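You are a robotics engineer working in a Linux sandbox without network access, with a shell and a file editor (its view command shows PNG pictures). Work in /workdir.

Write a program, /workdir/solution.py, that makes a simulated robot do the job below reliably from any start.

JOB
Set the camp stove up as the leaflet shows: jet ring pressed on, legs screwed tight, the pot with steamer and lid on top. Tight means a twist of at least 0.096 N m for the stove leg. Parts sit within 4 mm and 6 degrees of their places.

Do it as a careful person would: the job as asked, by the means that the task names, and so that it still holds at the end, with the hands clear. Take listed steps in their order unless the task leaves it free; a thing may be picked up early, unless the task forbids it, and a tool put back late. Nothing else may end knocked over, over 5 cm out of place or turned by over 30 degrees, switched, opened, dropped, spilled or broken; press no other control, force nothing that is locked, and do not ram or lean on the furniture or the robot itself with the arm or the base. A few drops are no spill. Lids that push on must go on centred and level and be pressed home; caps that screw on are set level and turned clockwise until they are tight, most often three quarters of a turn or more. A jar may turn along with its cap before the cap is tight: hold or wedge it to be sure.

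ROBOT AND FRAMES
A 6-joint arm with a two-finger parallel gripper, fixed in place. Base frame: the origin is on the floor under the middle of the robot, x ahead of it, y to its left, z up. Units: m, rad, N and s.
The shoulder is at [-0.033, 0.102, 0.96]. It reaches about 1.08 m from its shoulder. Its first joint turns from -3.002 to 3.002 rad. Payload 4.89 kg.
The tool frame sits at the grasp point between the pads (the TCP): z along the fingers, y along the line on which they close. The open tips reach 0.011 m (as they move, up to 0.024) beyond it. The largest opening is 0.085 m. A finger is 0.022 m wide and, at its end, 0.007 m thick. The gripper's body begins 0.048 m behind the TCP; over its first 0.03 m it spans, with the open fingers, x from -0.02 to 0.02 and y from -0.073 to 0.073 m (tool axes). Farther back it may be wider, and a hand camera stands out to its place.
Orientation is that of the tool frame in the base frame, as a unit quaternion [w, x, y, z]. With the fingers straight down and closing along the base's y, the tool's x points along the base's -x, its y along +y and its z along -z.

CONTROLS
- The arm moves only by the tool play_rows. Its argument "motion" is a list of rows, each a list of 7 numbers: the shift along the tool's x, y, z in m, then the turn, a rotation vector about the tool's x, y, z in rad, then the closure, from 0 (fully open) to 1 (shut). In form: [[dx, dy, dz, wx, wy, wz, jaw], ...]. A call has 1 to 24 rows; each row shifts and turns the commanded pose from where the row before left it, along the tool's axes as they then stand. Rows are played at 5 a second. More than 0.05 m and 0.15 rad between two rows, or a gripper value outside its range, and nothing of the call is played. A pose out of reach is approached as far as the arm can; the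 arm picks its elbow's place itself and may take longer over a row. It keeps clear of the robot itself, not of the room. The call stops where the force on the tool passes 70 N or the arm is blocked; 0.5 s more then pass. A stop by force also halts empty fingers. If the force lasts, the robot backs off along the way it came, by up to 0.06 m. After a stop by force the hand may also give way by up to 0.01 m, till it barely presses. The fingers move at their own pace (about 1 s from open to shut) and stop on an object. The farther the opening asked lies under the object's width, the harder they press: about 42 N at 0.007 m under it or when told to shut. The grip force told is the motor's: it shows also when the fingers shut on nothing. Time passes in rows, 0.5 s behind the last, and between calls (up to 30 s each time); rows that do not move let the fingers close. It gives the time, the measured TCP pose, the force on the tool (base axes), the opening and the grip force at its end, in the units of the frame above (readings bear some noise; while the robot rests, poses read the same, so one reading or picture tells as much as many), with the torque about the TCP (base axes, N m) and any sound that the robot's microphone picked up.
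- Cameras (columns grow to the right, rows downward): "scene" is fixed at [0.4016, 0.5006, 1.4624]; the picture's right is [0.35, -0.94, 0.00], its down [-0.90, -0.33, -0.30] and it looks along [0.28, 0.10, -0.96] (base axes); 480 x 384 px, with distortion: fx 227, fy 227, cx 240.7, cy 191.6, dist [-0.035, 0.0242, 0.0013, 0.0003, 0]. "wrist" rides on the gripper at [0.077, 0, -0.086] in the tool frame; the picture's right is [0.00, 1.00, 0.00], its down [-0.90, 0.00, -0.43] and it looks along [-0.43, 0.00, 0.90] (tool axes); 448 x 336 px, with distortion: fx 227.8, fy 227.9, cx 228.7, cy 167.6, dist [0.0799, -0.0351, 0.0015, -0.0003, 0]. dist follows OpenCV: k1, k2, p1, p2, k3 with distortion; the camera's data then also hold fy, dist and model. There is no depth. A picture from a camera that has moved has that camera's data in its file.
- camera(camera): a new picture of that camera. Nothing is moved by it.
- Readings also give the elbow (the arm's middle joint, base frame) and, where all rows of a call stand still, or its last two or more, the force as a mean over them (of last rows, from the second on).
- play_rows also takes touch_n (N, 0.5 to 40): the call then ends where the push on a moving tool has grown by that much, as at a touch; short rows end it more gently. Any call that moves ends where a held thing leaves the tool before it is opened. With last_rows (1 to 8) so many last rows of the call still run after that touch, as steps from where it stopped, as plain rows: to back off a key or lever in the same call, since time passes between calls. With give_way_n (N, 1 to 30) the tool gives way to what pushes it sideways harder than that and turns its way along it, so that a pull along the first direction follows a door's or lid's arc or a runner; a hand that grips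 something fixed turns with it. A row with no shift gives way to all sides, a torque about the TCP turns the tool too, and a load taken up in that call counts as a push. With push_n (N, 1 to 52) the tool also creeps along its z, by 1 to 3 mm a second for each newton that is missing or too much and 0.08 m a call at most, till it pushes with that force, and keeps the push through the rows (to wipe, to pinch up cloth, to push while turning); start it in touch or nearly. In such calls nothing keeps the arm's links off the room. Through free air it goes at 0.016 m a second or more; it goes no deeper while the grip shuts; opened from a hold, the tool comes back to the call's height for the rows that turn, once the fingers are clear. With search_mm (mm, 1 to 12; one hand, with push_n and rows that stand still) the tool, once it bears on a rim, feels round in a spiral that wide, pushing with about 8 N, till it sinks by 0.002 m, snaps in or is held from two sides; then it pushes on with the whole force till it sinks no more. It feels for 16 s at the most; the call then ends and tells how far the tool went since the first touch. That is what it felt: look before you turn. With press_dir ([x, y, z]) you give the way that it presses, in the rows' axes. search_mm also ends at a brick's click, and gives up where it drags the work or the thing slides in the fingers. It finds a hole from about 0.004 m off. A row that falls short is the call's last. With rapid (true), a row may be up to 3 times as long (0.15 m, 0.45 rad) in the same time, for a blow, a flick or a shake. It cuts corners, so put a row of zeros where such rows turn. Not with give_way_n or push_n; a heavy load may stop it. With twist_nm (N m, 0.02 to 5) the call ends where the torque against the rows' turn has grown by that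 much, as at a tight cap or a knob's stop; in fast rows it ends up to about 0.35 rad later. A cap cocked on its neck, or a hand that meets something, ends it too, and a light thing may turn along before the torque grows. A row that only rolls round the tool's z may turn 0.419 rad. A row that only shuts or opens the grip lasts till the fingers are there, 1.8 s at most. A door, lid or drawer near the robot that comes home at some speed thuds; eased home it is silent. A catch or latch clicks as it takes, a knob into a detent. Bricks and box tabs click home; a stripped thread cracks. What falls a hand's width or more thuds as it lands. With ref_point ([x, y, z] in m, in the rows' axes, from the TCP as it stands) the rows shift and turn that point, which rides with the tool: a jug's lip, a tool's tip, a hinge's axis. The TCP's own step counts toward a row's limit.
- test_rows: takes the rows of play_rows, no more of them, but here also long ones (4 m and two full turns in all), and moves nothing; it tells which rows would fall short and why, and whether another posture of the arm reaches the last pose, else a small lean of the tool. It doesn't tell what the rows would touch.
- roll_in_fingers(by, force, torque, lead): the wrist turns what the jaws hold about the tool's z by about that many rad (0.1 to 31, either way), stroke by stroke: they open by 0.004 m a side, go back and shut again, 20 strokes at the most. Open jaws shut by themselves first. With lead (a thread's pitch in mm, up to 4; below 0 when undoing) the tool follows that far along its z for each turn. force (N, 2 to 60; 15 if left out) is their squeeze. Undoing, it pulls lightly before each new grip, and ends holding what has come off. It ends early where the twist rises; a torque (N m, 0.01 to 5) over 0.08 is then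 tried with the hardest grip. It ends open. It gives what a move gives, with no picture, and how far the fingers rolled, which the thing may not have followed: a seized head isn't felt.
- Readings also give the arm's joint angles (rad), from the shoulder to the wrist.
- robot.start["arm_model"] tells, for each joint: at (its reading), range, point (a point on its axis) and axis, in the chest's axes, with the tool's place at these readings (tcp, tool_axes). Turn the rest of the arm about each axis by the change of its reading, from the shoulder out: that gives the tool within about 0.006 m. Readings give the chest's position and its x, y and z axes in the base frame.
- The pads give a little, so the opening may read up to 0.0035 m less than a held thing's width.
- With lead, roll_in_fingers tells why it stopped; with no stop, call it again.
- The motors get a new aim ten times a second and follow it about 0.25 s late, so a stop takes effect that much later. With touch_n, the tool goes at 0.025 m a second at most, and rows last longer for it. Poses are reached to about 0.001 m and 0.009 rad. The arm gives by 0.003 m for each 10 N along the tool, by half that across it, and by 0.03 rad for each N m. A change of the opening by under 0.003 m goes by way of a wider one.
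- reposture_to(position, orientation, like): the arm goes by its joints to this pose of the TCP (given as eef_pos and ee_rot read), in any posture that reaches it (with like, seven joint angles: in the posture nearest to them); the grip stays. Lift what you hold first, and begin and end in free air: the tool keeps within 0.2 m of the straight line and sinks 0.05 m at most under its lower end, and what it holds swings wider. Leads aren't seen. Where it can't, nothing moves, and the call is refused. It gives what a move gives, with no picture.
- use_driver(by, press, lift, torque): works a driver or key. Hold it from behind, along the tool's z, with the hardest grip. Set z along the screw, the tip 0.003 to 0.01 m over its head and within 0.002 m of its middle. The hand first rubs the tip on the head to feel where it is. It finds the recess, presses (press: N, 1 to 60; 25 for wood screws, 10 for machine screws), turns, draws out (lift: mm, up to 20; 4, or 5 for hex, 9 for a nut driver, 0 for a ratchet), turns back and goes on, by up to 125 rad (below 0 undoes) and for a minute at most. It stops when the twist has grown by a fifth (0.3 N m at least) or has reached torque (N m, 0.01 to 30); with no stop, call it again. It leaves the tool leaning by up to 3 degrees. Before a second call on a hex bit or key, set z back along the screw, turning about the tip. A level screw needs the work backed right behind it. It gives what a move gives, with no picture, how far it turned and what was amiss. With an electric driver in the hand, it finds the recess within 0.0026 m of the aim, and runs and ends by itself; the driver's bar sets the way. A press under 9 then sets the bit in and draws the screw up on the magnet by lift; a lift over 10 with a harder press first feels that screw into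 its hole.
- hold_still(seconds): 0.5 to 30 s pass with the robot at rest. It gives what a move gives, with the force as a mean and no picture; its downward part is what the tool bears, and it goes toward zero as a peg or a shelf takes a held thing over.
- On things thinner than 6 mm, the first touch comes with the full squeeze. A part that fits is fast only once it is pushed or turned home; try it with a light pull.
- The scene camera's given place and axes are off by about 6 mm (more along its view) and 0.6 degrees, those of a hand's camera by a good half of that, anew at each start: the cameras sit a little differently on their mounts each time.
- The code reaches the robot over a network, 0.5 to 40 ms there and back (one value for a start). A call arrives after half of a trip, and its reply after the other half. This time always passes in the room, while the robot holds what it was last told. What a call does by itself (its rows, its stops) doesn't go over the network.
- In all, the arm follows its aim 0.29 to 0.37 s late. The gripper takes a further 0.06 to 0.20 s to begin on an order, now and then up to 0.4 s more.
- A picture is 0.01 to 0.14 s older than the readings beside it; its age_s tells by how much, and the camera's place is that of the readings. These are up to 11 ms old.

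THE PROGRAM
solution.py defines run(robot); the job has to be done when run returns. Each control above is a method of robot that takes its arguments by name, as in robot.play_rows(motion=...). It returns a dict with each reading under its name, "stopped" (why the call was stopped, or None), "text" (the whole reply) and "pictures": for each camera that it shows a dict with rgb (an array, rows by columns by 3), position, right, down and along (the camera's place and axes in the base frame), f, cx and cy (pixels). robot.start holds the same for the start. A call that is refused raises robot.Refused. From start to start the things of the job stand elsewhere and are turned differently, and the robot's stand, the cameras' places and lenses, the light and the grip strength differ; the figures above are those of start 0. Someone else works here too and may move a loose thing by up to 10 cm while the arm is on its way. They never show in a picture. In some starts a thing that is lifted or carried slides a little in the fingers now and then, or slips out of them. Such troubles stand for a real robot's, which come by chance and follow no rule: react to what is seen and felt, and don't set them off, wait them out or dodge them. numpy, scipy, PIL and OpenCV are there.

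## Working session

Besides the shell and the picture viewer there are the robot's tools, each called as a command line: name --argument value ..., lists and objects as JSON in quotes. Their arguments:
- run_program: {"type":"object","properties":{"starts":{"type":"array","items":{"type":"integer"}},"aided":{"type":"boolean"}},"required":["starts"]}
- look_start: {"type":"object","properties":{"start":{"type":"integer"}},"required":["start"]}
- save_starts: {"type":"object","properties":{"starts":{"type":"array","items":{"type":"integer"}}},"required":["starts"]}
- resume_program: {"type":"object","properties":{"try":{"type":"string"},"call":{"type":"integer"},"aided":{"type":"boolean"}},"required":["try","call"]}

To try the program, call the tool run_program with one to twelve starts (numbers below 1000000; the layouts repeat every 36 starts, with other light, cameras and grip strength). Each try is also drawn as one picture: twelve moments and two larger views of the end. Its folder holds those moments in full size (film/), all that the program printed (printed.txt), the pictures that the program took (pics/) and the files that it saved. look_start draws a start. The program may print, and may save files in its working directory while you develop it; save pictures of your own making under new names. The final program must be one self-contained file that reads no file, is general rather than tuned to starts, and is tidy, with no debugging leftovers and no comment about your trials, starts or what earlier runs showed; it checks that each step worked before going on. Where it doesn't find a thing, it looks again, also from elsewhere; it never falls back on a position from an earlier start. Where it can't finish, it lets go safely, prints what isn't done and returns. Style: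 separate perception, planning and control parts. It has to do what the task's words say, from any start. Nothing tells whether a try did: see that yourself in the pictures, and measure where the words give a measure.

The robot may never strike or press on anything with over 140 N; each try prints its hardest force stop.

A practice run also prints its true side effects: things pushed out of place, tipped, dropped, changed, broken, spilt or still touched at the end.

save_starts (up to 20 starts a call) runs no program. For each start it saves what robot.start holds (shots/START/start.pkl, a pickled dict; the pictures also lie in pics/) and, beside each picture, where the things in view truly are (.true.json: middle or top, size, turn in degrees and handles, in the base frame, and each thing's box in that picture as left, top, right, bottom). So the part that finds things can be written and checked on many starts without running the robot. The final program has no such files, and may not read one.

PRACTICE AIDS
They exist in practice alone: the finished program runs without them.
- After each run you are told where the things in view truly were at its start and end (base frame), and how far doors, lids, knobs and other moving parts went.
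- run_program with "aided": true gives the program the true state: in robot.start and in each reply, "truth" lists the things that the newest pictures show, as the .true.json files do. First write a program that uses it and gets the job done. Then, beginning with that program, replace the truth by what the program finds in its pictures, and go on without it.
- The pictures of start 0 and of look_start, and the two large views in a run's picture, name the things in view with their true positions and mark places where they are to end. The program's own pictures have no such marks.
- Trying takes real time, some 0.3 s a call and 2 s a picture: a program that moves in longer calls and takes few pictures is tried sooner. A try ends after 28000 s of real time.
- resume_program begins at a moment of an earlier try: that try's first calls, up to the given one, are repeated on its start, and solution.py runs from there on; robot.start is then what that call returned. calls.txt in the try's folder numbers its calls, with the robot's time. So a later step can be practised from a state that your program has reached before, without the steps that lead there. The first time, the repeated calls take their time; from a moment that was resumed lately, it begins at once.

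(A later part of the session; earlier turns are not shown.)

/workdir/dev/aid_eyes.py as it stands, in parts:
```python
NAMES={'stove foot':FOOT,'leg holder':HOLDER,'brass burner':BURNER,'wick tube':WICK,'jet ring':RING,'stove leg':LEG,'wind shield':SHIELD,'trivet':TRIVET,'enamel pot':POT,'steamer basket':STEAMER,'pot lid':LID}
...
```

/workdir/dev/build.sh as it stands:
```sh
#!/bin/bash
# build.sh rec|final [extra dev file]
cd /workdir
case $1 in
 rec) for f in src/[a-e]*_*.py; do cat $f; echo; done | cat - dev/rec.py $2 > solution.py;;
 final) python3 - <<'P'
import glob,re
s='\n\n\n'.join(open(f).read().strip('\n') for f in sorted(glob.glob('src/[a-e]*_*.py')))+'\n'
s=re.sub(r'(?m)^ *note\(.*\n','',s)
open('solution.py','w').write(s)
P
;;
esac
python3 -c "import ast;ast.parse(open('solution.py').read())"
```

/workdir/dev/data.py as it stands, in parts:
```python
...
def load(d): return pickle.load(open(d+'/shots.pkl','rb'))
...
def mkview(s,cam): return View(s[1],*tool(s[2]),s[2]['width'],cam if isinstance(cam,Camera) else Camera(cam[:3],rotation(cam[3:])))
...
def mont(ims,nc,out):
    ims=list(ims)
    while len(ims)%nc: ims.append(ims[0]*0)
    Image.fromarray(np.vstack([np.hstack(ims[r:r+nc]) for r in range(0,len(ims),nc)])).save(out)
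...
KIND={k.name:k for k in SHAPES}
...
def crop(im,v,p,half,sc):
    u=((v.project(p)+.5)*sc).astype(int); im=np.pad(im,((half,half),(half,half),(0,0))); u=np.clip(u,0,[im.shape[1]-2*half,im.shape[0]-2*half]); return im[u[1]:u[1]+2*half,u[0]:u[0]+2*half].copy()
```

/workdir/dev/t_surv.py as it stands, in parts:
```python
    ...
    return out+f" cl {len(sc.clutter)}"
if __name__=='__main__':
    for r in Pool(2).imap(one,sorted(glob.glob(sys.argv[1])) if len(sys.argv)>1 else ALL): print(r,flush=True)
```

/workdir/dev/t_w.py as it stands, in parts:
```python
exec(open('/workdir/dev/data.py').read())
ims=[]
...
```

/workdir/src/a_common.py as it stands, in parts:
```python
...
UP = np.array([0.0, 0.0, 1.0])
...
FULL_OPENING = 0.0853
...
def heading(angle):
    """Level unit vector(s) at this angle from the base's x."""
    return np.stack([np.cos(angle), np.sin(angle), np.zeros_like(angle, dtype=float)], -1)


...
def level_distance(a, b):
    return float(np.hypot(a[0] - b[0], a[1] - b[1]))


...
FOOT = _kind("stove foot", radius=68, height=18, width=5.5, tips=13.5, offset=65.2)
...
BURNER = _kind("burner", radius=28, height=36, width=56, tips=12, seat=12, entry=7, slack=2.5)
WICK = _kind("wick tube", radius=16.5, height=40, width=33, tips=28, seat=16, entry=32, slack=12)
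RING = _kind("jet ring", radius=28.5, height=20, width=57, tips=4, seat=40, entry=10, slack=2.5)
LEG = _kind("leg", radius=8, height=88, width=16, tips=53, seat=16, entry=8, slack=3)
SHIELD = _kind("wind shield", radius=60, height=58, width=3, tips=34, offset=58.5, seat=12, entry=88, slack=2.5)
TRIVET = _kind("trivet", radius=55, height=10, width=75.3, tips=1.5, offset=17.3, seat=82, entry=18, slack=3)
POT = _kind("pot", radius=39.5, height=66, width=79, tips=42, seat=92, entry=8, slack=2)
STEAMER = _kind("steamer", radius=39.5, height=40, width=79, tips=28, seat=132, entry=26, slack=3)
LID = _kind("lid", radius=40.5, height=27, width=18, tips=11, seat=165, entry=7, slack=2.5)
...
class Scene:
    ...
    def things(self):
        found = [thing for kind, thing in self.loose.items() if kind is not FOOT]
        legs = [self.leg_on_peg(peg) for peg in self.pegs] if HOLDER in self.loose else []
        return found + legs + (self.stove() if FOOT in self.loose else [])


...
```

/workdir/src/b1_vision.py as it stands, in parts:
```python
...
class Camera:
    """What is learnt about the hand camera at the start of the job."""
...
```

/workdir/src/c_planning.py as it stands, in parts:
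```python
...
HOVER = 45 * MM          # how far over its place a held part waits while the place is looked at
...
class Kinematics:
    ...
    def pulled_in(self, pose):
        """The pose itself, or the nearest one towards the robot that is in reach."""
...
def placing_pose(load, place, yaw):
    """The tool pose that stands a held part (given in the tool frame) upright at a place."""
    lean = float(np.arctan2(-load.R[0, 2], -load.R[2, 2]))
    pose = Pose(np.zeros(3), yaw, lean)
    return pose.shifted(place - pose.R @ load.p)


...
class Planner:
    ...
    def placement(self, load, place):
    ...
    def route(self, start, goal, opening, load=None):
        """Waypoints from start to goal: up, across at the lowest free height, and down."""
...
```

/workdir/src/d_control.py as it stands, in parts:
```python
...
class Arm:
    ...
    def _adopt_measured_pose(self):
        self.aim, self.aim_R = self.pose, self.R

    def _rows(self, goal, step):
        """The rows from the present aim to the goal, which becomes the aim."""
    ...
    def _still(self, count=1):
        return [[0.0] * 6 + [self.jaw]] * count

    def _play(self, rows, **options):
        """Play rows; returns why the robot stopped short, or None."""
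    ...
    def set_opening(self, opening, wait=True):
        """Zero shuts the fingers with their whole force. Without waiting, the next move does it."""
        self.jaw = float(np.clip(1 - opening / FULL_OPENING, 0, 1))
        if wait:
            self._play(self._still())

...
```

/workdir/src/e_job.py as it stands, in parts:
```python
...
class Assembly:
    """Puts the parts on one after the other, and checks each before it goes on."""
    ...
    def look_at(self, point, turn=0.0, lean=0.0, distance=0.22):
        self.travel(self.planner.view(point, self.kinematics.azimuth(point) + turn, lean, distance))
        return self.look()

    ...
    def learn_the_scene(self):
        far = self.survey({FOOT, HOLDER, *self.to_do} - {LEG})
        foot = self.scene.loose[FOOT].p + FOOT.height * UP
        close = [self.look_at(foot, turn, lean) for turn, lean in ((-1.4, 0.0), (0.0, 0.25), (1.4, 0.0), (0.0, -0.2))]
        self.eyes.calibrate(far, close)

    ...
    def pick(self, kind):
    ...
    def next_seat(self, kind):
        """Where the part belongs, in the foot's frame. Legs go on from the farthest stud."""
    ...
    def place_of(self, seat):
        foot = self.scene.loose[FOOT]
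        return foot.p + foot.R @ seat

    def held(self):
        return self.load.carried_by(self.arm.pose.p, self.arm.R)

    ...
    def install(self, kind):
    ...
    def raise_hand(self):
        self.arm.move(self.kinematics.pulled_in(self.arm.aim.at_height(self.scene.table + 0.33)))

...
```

View /workdir/v/a.png

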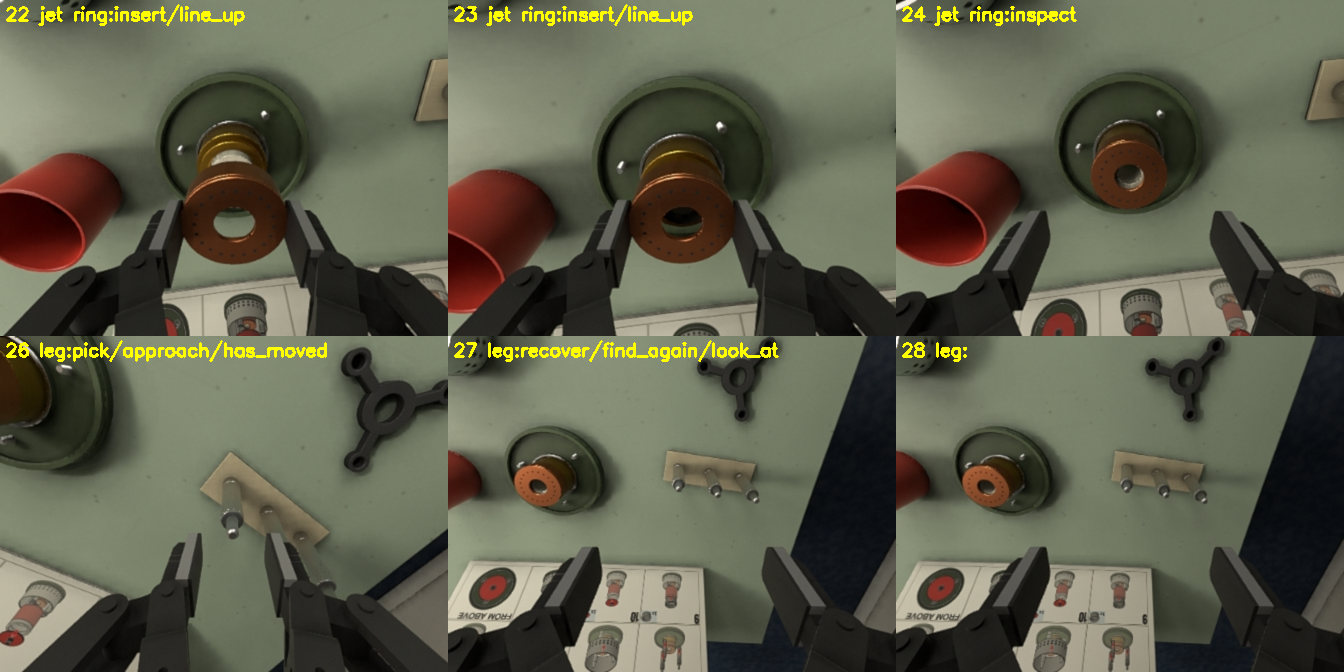

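```bash
cd /workdir; python3 - <<'E'
import pickle
sh=pickle.load(open('runs/017_start110/shots.pkl','rb'))
for t in sh[27][2]['truth'][:3]: print(t)
E
cat > dev/drop.py <<'E'

# dev only: drop parts in mid-carry and photograph where they land
NM={BURNER:'brass burner',WICK:'wick tube',RING:'jet ring',LEG:'stove leg',SHIELD:'wind shield',TRIVET:'trivet',POT:'enamel pot',STEAMER:'steamer basket',LID:'pot lid'}
def _drop(self,kind,rs):
    self.pick(kind); arm=self.arm; seat=self.next_seat(kind); origin=self.held().p
    goal=placing_pose(self.load,self.place_of(seat)+(kind.entry+HOVER)*UP,self.planner.placement(self.load,self.place_of(seat)))
    rows=[]
    for g in self.planner.route(arm.aim,self.kinematics.pulled_in(goal),arm.opening,self.load): rows+=arm._rows(g,.048)+arm._still()*(len(rows)==0)
    k=rs.randint(0,len(rows)); j=max(0,1-(kind.width+.008)/FULL_OPENING)
    rows=[list(r) for r in rows+arm._still(3)][:k+4]
    for r in rows[k:]: r[6]=j
    arm.jaw=j; arm._play(rows); arm._adopt_measured_pose(); spot=np.array([*self.held().p[:2],self.scene.table]); self.load=None; arm.set_opening(FULL_OPENING)
    print(kind.name,k,end=' ')
    def fallen(point,d,views):
        out=[]
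        for turn,lean in views:
            self.look_at(point,turn,lean,d); out+=self.arm.robot.shots[-1][2]['truth']
        return [t for t in out if t['name']==NM[kind] and 'centre' in t]
    c=fallen((spot*2+origin*[1,1,0]+[0,0,self.scene.table])/3,.34,((0,-.15),(1.2,.15),(-1.2,.15)))
    known=[t.p for t in self.scene.things() if t.kind is LEG]+self.gone
    if kind is LEG: c=[t for t in c if all(level_distance(t['centre'],p)>.006 for p in known)]
    if not c: print('not seen'); return
    t=c[-1]; p=np.array(t['centre']); self.gone.append(p); print('tilt',t['tilt'],'low',round(t['foot_top_z'][0]-.74,3),'d',round(level_distance(p,spot),2),'foot',round(level_distance(p,self.scene.loose[FOOT].p),2))
    fallen(p,.22,((-.7,.1),(.7,.1)))
    self.scene.clutter=np.vstack([self.scene.clutter,p[:2]+kind.radius*heading(np.arange(8)*np.pi/4)[:,:2]*.8])
def _dr(self):
    self.learn_the_scene(); self.gone=[]; rs=np.random.RandomState(int(abs(self.arm.robot.start['wrist_force'][0]*100+self.arm.robot.start['eef_pos'][0]*1e4))); 
    n=rs.choice([0,1,3,3,3]); 
    for i,kind in enumerate(list(self.to_do)):
        try:
            if i<n: self.install(kind)
            else: _drop(self,kind,rs)
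        except Setback as e:
            print('SB',str(e)[:50]); self.load=None; self.arm.set_opening(FULL_OPENING); self.raise_hand()
        self.to_do.pop(0)
Assembly.run=_dr
E
dev/build.sh rec dev/drop.py
```

```text
{'name': 'stove foot', 'centre': [0.699, 0.442, 0.751], 'size': [0.136, 0.136, 0.023], 'yaw': -32.0, 'tilt': 0, 'foot_top_z': [0.74, 0.763]}
{'name': 'brass burner', 'centre': [0.7, 0.442, 0.77], 'size': [0.056, 0.056, 0.036], 'yaw': 95.0, 'tilt': 0, 'foot_top_z': [0.752, 0.788]}
{'name': 'wick tube', 'centre': [0.699, 0.442, 0.776], 'size': [0.033, 0.031, 0.04], 'yaw': 34.0, 'tilt': 0, 'foot_top_z': [0.756, 0.796]}
```

run_program --starts '[36,37,38,39,40,41]' --aided true

```text
start 36: the program ran to its end; ended at 409 s after 265 calls; force stops 0; side effects: none; picture: runs/018_start36/film.png
truly, at the start (base frame, m): stove foot middle [0.594, 0.602, 0.751], turned -53.0 degrees; brass burner middle [0.43, 0.573, 0.758], turned 69.0 degrees; wick tube middle [0.508, 0.454, 0.76], turned 3.0 degrees; wind shield middle [0.601, 0.389, 0.769], turned -47.0 degrees; trivet middle [0.411, 0.717, 0.745], turned -66.0 degrees; enamel pot middle [0.725, 0.499, 0.773], turned -80.0 degrees; steamer basket middle [0.827, 0.43, 0.76], turned -150.0 degrees; pot lid middle [0.747, 0.336, 0.753], turned 110.0 degrees; jet ring middle [0.306, 0.654, 0.75], turned -60.0 degrees; stove leg middle [0.509, 0.821, 0.789], turned -68.0 degrees; stove leg middle [0.527, 0.777, 0.789], turned -68.0 degrees; stove leg middle [0.545, 0.732, 0.789], turned -68.0 degrees
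truly, at the end (base frame, m): stove foot middle [0.594, 0.602, 0.751], turned -53.0 degrees; brass burner middle [0.438, 0.569, 0.758], turned 71.0 degrees; wick tube middle [0.525, 0.492, 0.76], turned 22.0 degrees; wind shield middle [0.577, 0.559, 0.788], turned -82.0 degrees; trivet middle [0.561, 0.682, 0.759], turned 80.0 degrees; enamel pot middle [0.747, 0.522, 0.773], turned -54.0 degrees; steamer basket middle [0.673, 0.523, 0.778], turned -98.0 degrees; pot lid middle [0.747, 0.336, 0.753], turned 106.0 degrees; jet ring middle [0.57, 0.612, 0.767], turned -78.0 degrees; stove leg middle [0.561, 0.742, 0.79], turned -59.0 degrees; stove leg middle [0.527, 0.777, 0.789], turned -53.0 degrees; stove leg middle [0.554, 0.723, 0.789], turned -68.0 degrees; breakfast muesli pack middle [0.815, 0.225, 0.756], turned -47.0 degrees; trail meal pack middle [0.927, 0.335, 0.753], turned -43.0 degrees; snack peanut pack middle [0.875, 0.158, 0.752], turned -42.0 degrees; mini lunch box middle [0.986, 0.266, 0.759], turned -48.0 degrees
burner 2 tilt 0 low 0.0 d 0.16 foot 0.16
wick tube 4 tilt 0 low 0.0 d 0.11 foot 0.11
jet ring 10 tilt 7 low 0.015 d 0.02 foot 0.02
leg 2 tilt 0 low 0.005 d 0.12 foot 0.13
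leg 1 tilt 0 low 0.005 d 0.14 foot 0.19
leg 4 tilt 15 low 0.005 d 0.13 foot 0.14
wind shield 9 tilt 21 low -0.007 d 0.05 foot 0.05
trivet 9 tilt 167 low -0.001 d 0.09 foot 0.09
pot 2 tilt 0 low 0.0 d 0.04 foot 0.17
steamer 8 tilt 80 low -0.02 d 0.11 foot 0.11
lid 0 tilt 0 low 0.0 d 0.0 foot 0.31

start 37: the program ran to its end; ended at 383 s after 263 calls; force stops 0; side effects: cs lid was dropped, not set down; cs steamer was dropped, not set down; cs trivet was dropped, not set down; picture: runs/018_start37/film.png
truly, at the start (base frame, m): stove foot middle [0.585, 0.457, 0.751], turned -45.0 degrees; brass burner middle [0.385, 0.475, 0.758], turned -56.0 degrees; wick tube middle [0.306, 0.449, 0.76], turned -69.0 degrees; wind shield middle [0.541, 0.214, 0.769], turned -167.0 degrees; trivet middle [0.262, 0.554, 0.745], turned 38.0 degrees; enamel pot middle [0.715, 0.302, 0.773], turned 33.0 degrees; steamer basket middle [0.878, 0.341, 0.76], turned -148.0 degrees; pot lid middle [0.682, 0.119, 0.753], turned -128.0 degrees; jet ring middle [0.48, 0.375, 0.75], turned -139.0 degrees; stove leg middle [0.436, 0.648, 0.789], turned -32.0 degrees; stove leg middle [0.477, 0.622, 0.789], turned -32.0 degrees; stove leg middle [0.518, 0.597, 0.789], turned -32.0 degrees; leg holder middle [0.477, 0.622, 0.748], turned -32.0 degrees
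truly, at the end (base frame, m): stove foot middle [0.585, 0.457, 0.751], turned -45.0 degrees; brass burner middle [0.585, 0.456, 0.77], turned -68.0 degrees; wind shield middle [0.739, 0.38, 0.8], turned -147.0 degrees; trivet middle [0.277, 0.556, 0.745], turned 38.0 degrees; enamel pot middle [0.702, 0.44, 0.773], turned -13.0 degrees; steamer basket middle [0.653, 0.329, 0.76], turned 166.0 degrees; pot lid middle [0.672, 0.181, 0.753], turned -129.0 degrees; jet ring middle [0.585, 0.456, 0.79], turned -140.0 degrees; stove leg middle [0.557, 0.575, 0.748], turned 120.0 degrees; stove leg middle [0.612, 0.485, 0.795], turned -141.0 degrees; stove leg middle [0.552, 0.486, 0.763], turned -61.0 degrees; breakfast muesli pack middle [0.779, 0.048, 0.756], turned -47.0 degrees; trail meal pack middle [0.892, 0.158, 0.753], turned -43.0 degrees; snack peanut pack middle [0.839, -0.019, 0.752], turned -42.0 degrees; mini lunch box middle [0.95, 0.089, 0.759], turned -48.0 degrees; small brown carton left bottom flap middle [0.945, -0.132, 0.749], turned to 0.0 degrees (shut 90.0, open 0.0)
truly, parts that move: small brown carton left bottom flap turns from 90 (shut) to 0 (open) degrees: 0 at the start, 0 to 0 on the way, 0 at the end
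leg 10 tilt 26 low 0.012 d 0.01 foot 0.04
leg 8 tilt 90 low -0.003 d 0.11 foot 0.12
leg 5 tilt 17 low 0.011 d 0.02 foot 0.04
wind shield 13 tilt 33 low -0.005 d 0.04 foot 0.05
trivet 3 tilt 0 low 0.0 d 0.09 foot 0.32
pot 6 tilt 1 low 0.0 d 0.12 foot 0.12
steamer 11 tilt 180 low 0.0 d 0.14 foot 0.14
lid 7 tilt 0 low 0.0 d 0.16 foot 0.29

start 38: the program ran to its end; ended at 383 s after 263 calls; force stops 0; side effects: cs lid was dropped, not set down; cs pot was dropped, not set down; cs shield was dropped, not set down; picture: runs/018_start38/film.png
truly, at the start (base frame, m): stove foot middle [0.699, 0.442, 0.751], turned -32.0 degrees; brass burner middle [0.665, 0.617, 0.758], turned 91.0 degrees; wick tube middle [0.372, 0.643, 0.76], turned 66.0 degrees; wind shield middle [0.648, 0.238, 0.769], turned -30.0 degrees; trivet middle [0.409, 0.518, 0.745], turned 93.0 degrees; enamel pot middle [0.82, 0.342, 0.773], turned 125.0 degrees; steamer basket middle [0.884, 0.226, 0.76], turned -126.0 degrees; pot lid middle [0.802, 0.152, 0.753], turned -140.0 degrees; jet ring middle [0.564, 0.372, 0.75], turned 164.0 degrees; stove leg middle [0.495, 0.632, 0.789], turned -51.0 degrees; stove leg middle [0.526, 0.595, 0.789], turned -51.0 degrees; stove leg middle [0.556, 0.558, 0.789], turned -51.0 degrees; leg holder middle [0.526, 0.595, 0.748], turned -51.0 degrees
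truly, at the end (base frame, m): stove foot middle [0.699, 0.442, 0.751], turned -32.0 degrees; brass burner middle [0.7, 0.443, 0.77], turned 94.0 degrees; wind shield middle [0.634, 0.299, 0.769], turned -30.0 degrees; trivet middle [0.414, 0.514, 0.745], turned 92.0 degrees; enamel pot middle [0.792, 0.365, 0.773], turned 129.0 degrees; steamer basket middle [0.914, 0.228, 0.76], turned -131.0 degrees; pot lid middle [0.818, 0.156, 0.753], turned -112.0 degrees; jet ring middle [0.7, 0.443, 0.79], turned 159.0 degrees; stove leg middle [0.647, 0.531, 0.784], turned -37.0 degrees; stove leg middle [0.536, 0.589, 0.789], turned -51.0 degrees; stove leg middle [0.556, 0.558, 0.789], turned -44.0 degrees; breakfast muesli pack middle [0.885, 0.084, 0.756], turned -47.0 degrees; trail meal pack middle [0.998, 0.193, 0.753], turned -43.0 degrees; snack peanut pack middle [0.945, 0.017, 0.752], turned -42.0 degrees; mini lunch box middle [1.056, 0.125, 0.759], turned -48.0 degrees; small brown carton left bottom flap middle [1.051, -0.096, 0.749], turned to 0.0 degrees (shut 90.0, open 0.0)
truly, parts that move: small brown carton left bottom flap turns from 90 (shut) to 0 (open) degrees: 0 at the start, 0 to 0 on the way, 0 at the end
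leg 0 tilt 0 low 0.005 d 0.06 foot 0.18
leg 2 tilt 0 low 0.005 d 0.14 foot 0.22
leg 6 tilt 0 low 0.0 d 0.09 foot 0.1
wind shield 4 tilt 0 low 0.0 d 0.09 foot 0.16
trivet 1 tilt 0 low 0.0 d 0.04 foot 0.29
pot 5 tilt 0 low 0.0 d 0.12 foot 0.12
steamer 2 tilt 0 low 0.0 d 0.07 foot 0.3
lid 4 tilt 0 low 0.0 d 0.08 foot 0.31

start 39: the program ran to its end; ended at 382 s after 263 calls; force stops 0; side effects: cs shield was dropped, not set down; cs trivet was dropped, not set down; cs pot was dropped, not set down; cs lid was dropped, not set down; cs steamer was dropped, not set down; picture: runs/018_start39/film.png
truly, at the start (base frame, m): stove foot middle [0.565, 0.578, 0.751], turned -43.0 degrees; brass burner middle [0.429, 0.537, 0.758], turned -70.0 degrees; wick tube middle [0.492, 0.484, 0.76], turned 60.0 degrees; wind shield middle [0.601, 0.392, 0.769], turned -40.0 degrees; trivet middle [0.319, 0.715, 0.745], turned -9.0 degrees; enamel pot middle [0.696, 0.473, 0.773], turned -50.0 degrees; steamer basket middle [0.776, 0.361, 0.76], turned -167.0 degrees; pot lid middle [0.691, 0.255, 0.753], turned 16.0 degrees; jet ring middle [0.404, 0.633, 0.75], turned 141.0 degrees; stove leg middle [0.526, 0.802, 0.789], turned -54.0 degrees; stove leg middle [0.554, 0.763, 0.789], turned -54.0 degrees; stove leg middle [0.582, 0.725, 0.789], turned -54.0 degrees; breakfast muesli pack middle [0.779, 0.19, 0.756], turned -47.0 degrees; snack peanut pack middle [0.839, 0.123, 0.752], turned -42.0 degrees
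truly, at the end (base frame, m): stove foot middle [0.565, 0.579, 0.751], turned -43.0 degrees; brass burner middle [0.564, 0.578, 0.77], turned -92.0 degrees; wick tube middle [0.488, 0.477, 0.76], turned 53.0 degrees; wind shield middle [0.613, 0.406, 0.769], turned -30.0 degrees; trivet middle [0.447, 0.643, 0.745], turned -21.0 degrees; enamel pot middle [0.583, 0.526, 0.803], turned -9.0 degrees; steamer basket middle [0.713, 0.422, 0.76], turned -156.0 degrees; pot lid middle [0.605, 0.458, 0.812], turned 49.0 degrees; jet ring middle [0.542, 0.585, 0.784], turned 98.0 degrees; stove leg middle [0.727, 0.615, 0.748], turned -170.0 degrees; stove leg middle [0.594, 0.666, 0.748], turned 46.0 degrees; stove leg middle [0.581, 0.607, 0.79], turned -55.0 degrees; leaflet middle [0.762, 0.763, 0.873], turned -45.0 degrees; leg holder middle [0.554, 0.763, 0.748], turned -54.0 degrees; breakfast muesli pack middle [0.779, 0.19, 0.756], turned -47.0 degrees
wick tube 2 tilt 0 low 0.0 d 0.1 foot 0.13
jet ring 6 tilt 53 low 0.006 d 0.02 foot 0.02
leg 5 tilt 42 low 0.01 d 0.02 foot 0.03
leg 2 tilt 0 low 0.005 d 0.11 foot 0.14
leg 6 tilt 90 low -0.003 d 0.05 foot 0.09
wind shield 6 tilt 0 low 0.0 d 0.04 foot 0.16
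trivet 6 tilt 0 low 0.0 d 0.13 foot 0.13
pot 7 tilt 52 low -0.001 d 0.06 foot 0.06
steamer 6 tilt 0 low 0.0 d 0.1 foot 0.22
lid 10 tilt 4 low 0.054 d 0.13 foot 0.13

start 40: the program ran to its end; ended at 384 s after 262 calls; force stops 0; side effects: cs lid was dropped, not set down; cs trivet was dropped, not set down; cs steamer was dropped, not set down; cs shield was dropped, not set down; picture: runs/018_start40/film.png
truly, at the start (base frame, m): stove foot middle [0.666, 0.447, 0.751], turned -50.0 degrees; brass burner middle [0.703, 0.597, 0.758], turned 64.0 degrees; wick tube middle [0.577, 0.684, 0.76], turned -6.0 degrees; wind shield middle [0.723, 0.268, 0.769], turned -52.0 degrees; trivet middle [0.38, 0.594, 0.745], turned 85.0 degrees; enamel pot middle [0.862, 0.389, 0.773], turned -106.0 degrees; steamer basket middle [0.9, 0.252, 0.76], turned 158.0 degrees; pot lid middle [0.787, 0.128, 0.753], turned -13.0 degrees; jet ring middle [0.541, 0.396, 0.75], turned -143.0 degrees; stove leg middle [0.535, 0.62, 0.789], turned -42.0 degrees; stove leg middle [0.571, 0.588, 0.789], turned -42.0 degrees; stove leg middle [0.607, 0.556, 0.789], turned -42.0 degrees
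truly, at the end (base frame, m): stove foot middle [0.666, 0.447, 0.751], turned -50.0 degrees; brass burner middle [0.665, 0.447, 0.77], turned 58.0 degrees; wick tube middle [0.582, 0.681, 0.76], turned -9.0 degrees; wind shield middle [0.677, 0.415, 0.788], turned -61.0 degrees; trivet middle [0.454, 0.552, 0.745], turned 81.0 degrees; enamel pot middle [0.883, 0.396, 0.773], turned -103.0 degrees; steamer basket middle [0.917, 0.32, 0.76], turned 160.0 degrees; pot lid middle [0.775, 0.123, 0.753], turned -14.0 degrees; jet ring middle [0.541, 0.395, 0.75], turned -145.0 degrees; stove leg middle [0.535, 0.621, 0.789], turned -60.0 degrees; stove leg middle [0.538, 0.555, 0.75], turned -48.0 degrees; stove leg middle [0.618, 0.547, 0.789], turned -36.0 degrees; breakfast muesli pack middle [0.885, 0.083, 0.756], turned -47.0 degrees; snack peanut pack middle [0.945, 0.016, 0.752], turned -42.0 degrees; trail meal pack middle [0.998, 0.193, 0.753], turned -43.0 degrees; mini lunch box middle [1.056, 0.124, 0.759], turned -48.0 degrees
wick tube 0 tilt 0 low 0.0 d 0.01 foot 0.25
jet ring 2 tilt 0 low 0.0 d 0.1 foot 0.13
leg 1 tilt 96 low -0.003 d 0.11 foot 0.17
leg 2 tilt 0 low 0.005 d 0.11 foot 0.11
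leg 1 tilt 0 low 0.005 d 0.11 foot 0.22
wind shield 7 tilt 15 low 0.002 d 0.03 foot 0.03
trivet 6 tilt 0 low 0.0 d 0.16 foot 0.24
pot 2 tilt 0 low 0.0 d 0.09 foot 0.22
steamer 6 tilt 0 low 0.0 d 0.18 foot 0.28
lid 3 tilt 0 low 0.0 d 0.04 foot 0.34

start 41: the program ran to its end; ended at 393 s after 274 calls; force stops 0; side effects: cs lid was dropped, not set down; cs pot was dropped, not set down; cs trivet was dropped, not set down; cs steamer was dropped, not set down; picture: runs/018_start41/film.png
truly, at the start (base frame, m): stove foot middle [0.574, 0.436, 0.751], turned -43.0 degrees; brass burner middle [0.503, 0.331, 0.758], turned -103.0 degrees; wick tube middle [0.365, 0.502, 0.76], turned -93.0 degrees; wind shield middle [0.591, 0.229, 0.769], turned -146.0 degrees; trivet middle [0.271, 0.561, 0.745], turned -117.0 degrees; enamel pot middle [0.719, 0.349, 0.773], turned 131.0 degrees; steamer basket middle [0.858, 0.299, 0.76], turned -48.0 degrees; pot lid middle [0.754, 0.178, 0.753], turned 160.0 degrees; jet ring middle [0.383, 0.392, 0.75], turned -132.0 degrees; stove leg middle [0.426, 0.6, 0.789], turned -53.0 degrees; stove leg middle [0.455, 0.562, 0.789], turned -53.0 degrees; stove leg middle [0.484, 0.524, 0.789], turned -53.0 degrees; leg holder middle [0.455, 0.562, 0.748], turned -53.0 degrees
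truly, at the end (base frame, m): stove foot middle [0.574, 0.436, 0.751], turned -43.0 degrees; brass burner middle [0.502, 0.336, 0.758], turned -96.0 degrees; wick tube middle [0.355, 0.494, 0.76], turned -89.0 degrees; wind shield middle [0.6, 0.169, 0.769], turned -152.0 degrees; trivet middle [0.283, 0.558, 0.745], turned -117.0 degrees; enamel pot middle [0.663, 0.383, 0.782], turned 131.0 degrees; steamer basket middle [0.823, 0.285, 0.76], turned -52.0 degrees; pot lid middle [0.656, 0.257, 0.753], turned 136.0 degrees; jet ring middle [0.397, 0.411, 0.75], turned -132.0 degrees; stove leg middle [0.577, 0.653, 0.748], turned 42.0 degrees; stove leg middle [0.542, 0.484, 0.765], turned -145.0 degrees; breakfast muesli pack middle [0.779, 0.048, 0.756], turned -47.0 degrees; trail meal pack middle [0.892, 0.158, 0.753], turned -43.0 degrees; leaflet middle [0.766, 0.598, 0.873], turned -49.0 degrees; snack peanut pack middle [0.839, -0.019, 0.752], turned -42.0 degrees; mini lunch box middle [0.95, 0.089, 0.759], turned -48.0 degrees
burner 1 tilt 0 low 0.0 d 0.09 foot 0.12
wick tube 1 tilt 0 low 0.0 d 0.08 foot 0.22
jet ring 1 tilt 0 low 0.0 d 0.05 foot 0.18
leg 3 tilt 95 low 0.012 d 0.05 foot 0.06
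leg 1 tilt 90 low -0.002 d 0.17 foot 0.18
leg 2 tilt 90 low 0.0 d 0.14 foot 0.22
wind shield 0 tilt 0 low 0.0 d 0.01 foot 0.26
trivet 3 tilt 0 low 0.0 d 0.1 foot 0.32
pot 5 tilt 15 low -0.003 d 0.1 foot 0.1
steamer 4 tilt 0 low 0.0 d 0.1 foot 0.29
lid 8 tilt 0 low 0.0 d 0.16 foot 0.2
```

```bash
cd /workdir; cat > dev/fallen.py <<'E'
exec(open('/workdir/dev/data.py').read())
def cases(pat='/workdir/runs/018*'):
    for d in sorted(glob.glob(pat)):
        sh=load(d); idx=[i for i,s in enumerate(sh) if s[0].endswith(':look_at') and i>=10]
        for a in range(0,len(idx)-4,5): yield d,idx[a:a+5],[sh[i] for i in idx[a:a+5]]
if __name__=='__main__':
    ims=[]
    for d,ii,ss in cases():
        kn=ss[0][0].split(':')[0]; v=mkview(ss[3],Camera()); aim=v.eye+.22*(v.tool_R@[-.28,0,.96])
        c=[t for t in ss[3][2]['truth'] if NAMES.get(t['name']) is KIND[kn] and 'centre' in t]
        t=min(c,key=lambda t:level_distance(t['centre'],aim))
        if t['tilt']>2 or t['foot_top_z'][0]>.747:
            im=crop(cv2.resize(v.rgb,None,fx=1.5,fy=1.5,interpolation=cv2.INTER_CUBIC),v,np.array(t['centre']),125,1.5)
            cv2.putText(im,f"{d[-2:]}#{ii[0]} {kn} {t['tilt']}",(3,15),0,.5,(255,255,0),1); ims.append(im)
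    mont(ims,6,'v/a.png')
E
python3 dev/fallen.py
```

```text
Traceback (most recent call last):
  File "/workdir/dev/fallen.py", line 15, in <module>
    mont(ims,6,'v/a.png')
    ~~~~^^^^^^^^^^^^^^^^^
  File "<string>", line 26, in mont
ValueError: need at least one array to concatenate
```

View /workdir/v/a.png

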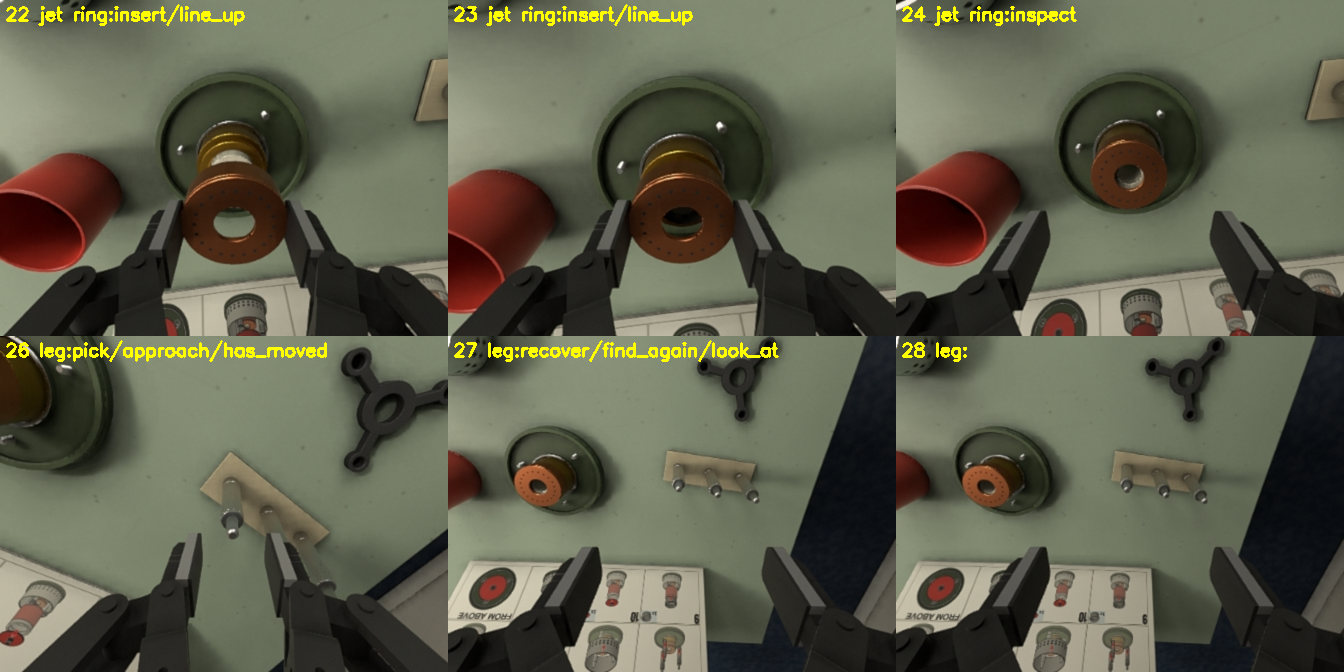

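```bash
cd /workdir; python3 -c "
import pickle
print([s[0] for s in pickle.load(open('runs/018_start36/shots.pkl','rb'))][9:20])"; sed -i "s/s\[0\].endswith(':look_at') and i>=10/s[0].endswith('fallen\/look_at')/" dev/fallen.py; python3 dev/fallen.py
```

```text
['burner:_dr/learn_the_scene/look_at', 'burner:_dr/_drop/pick/approach/has_moved', 'burner:_dr/_drop/pick/approach/has_moved', 'burner:_dr/_drop/fallen/look_at', 'burner:_dr/_drop/fallen/look_at', 'burner:_dr/_drop/fallen/look_at', 'burner:_dr/_drop/fallen/look_at', 'burner:_dr/_drop/fallen/look_at', 'wick tube:_dr/_drop/pick/approach/has_moved', 'wick tube:_dr/_drop/pick/approach/has_moved', 'wick tube:_dr/_drop/fallen/look_at']
```

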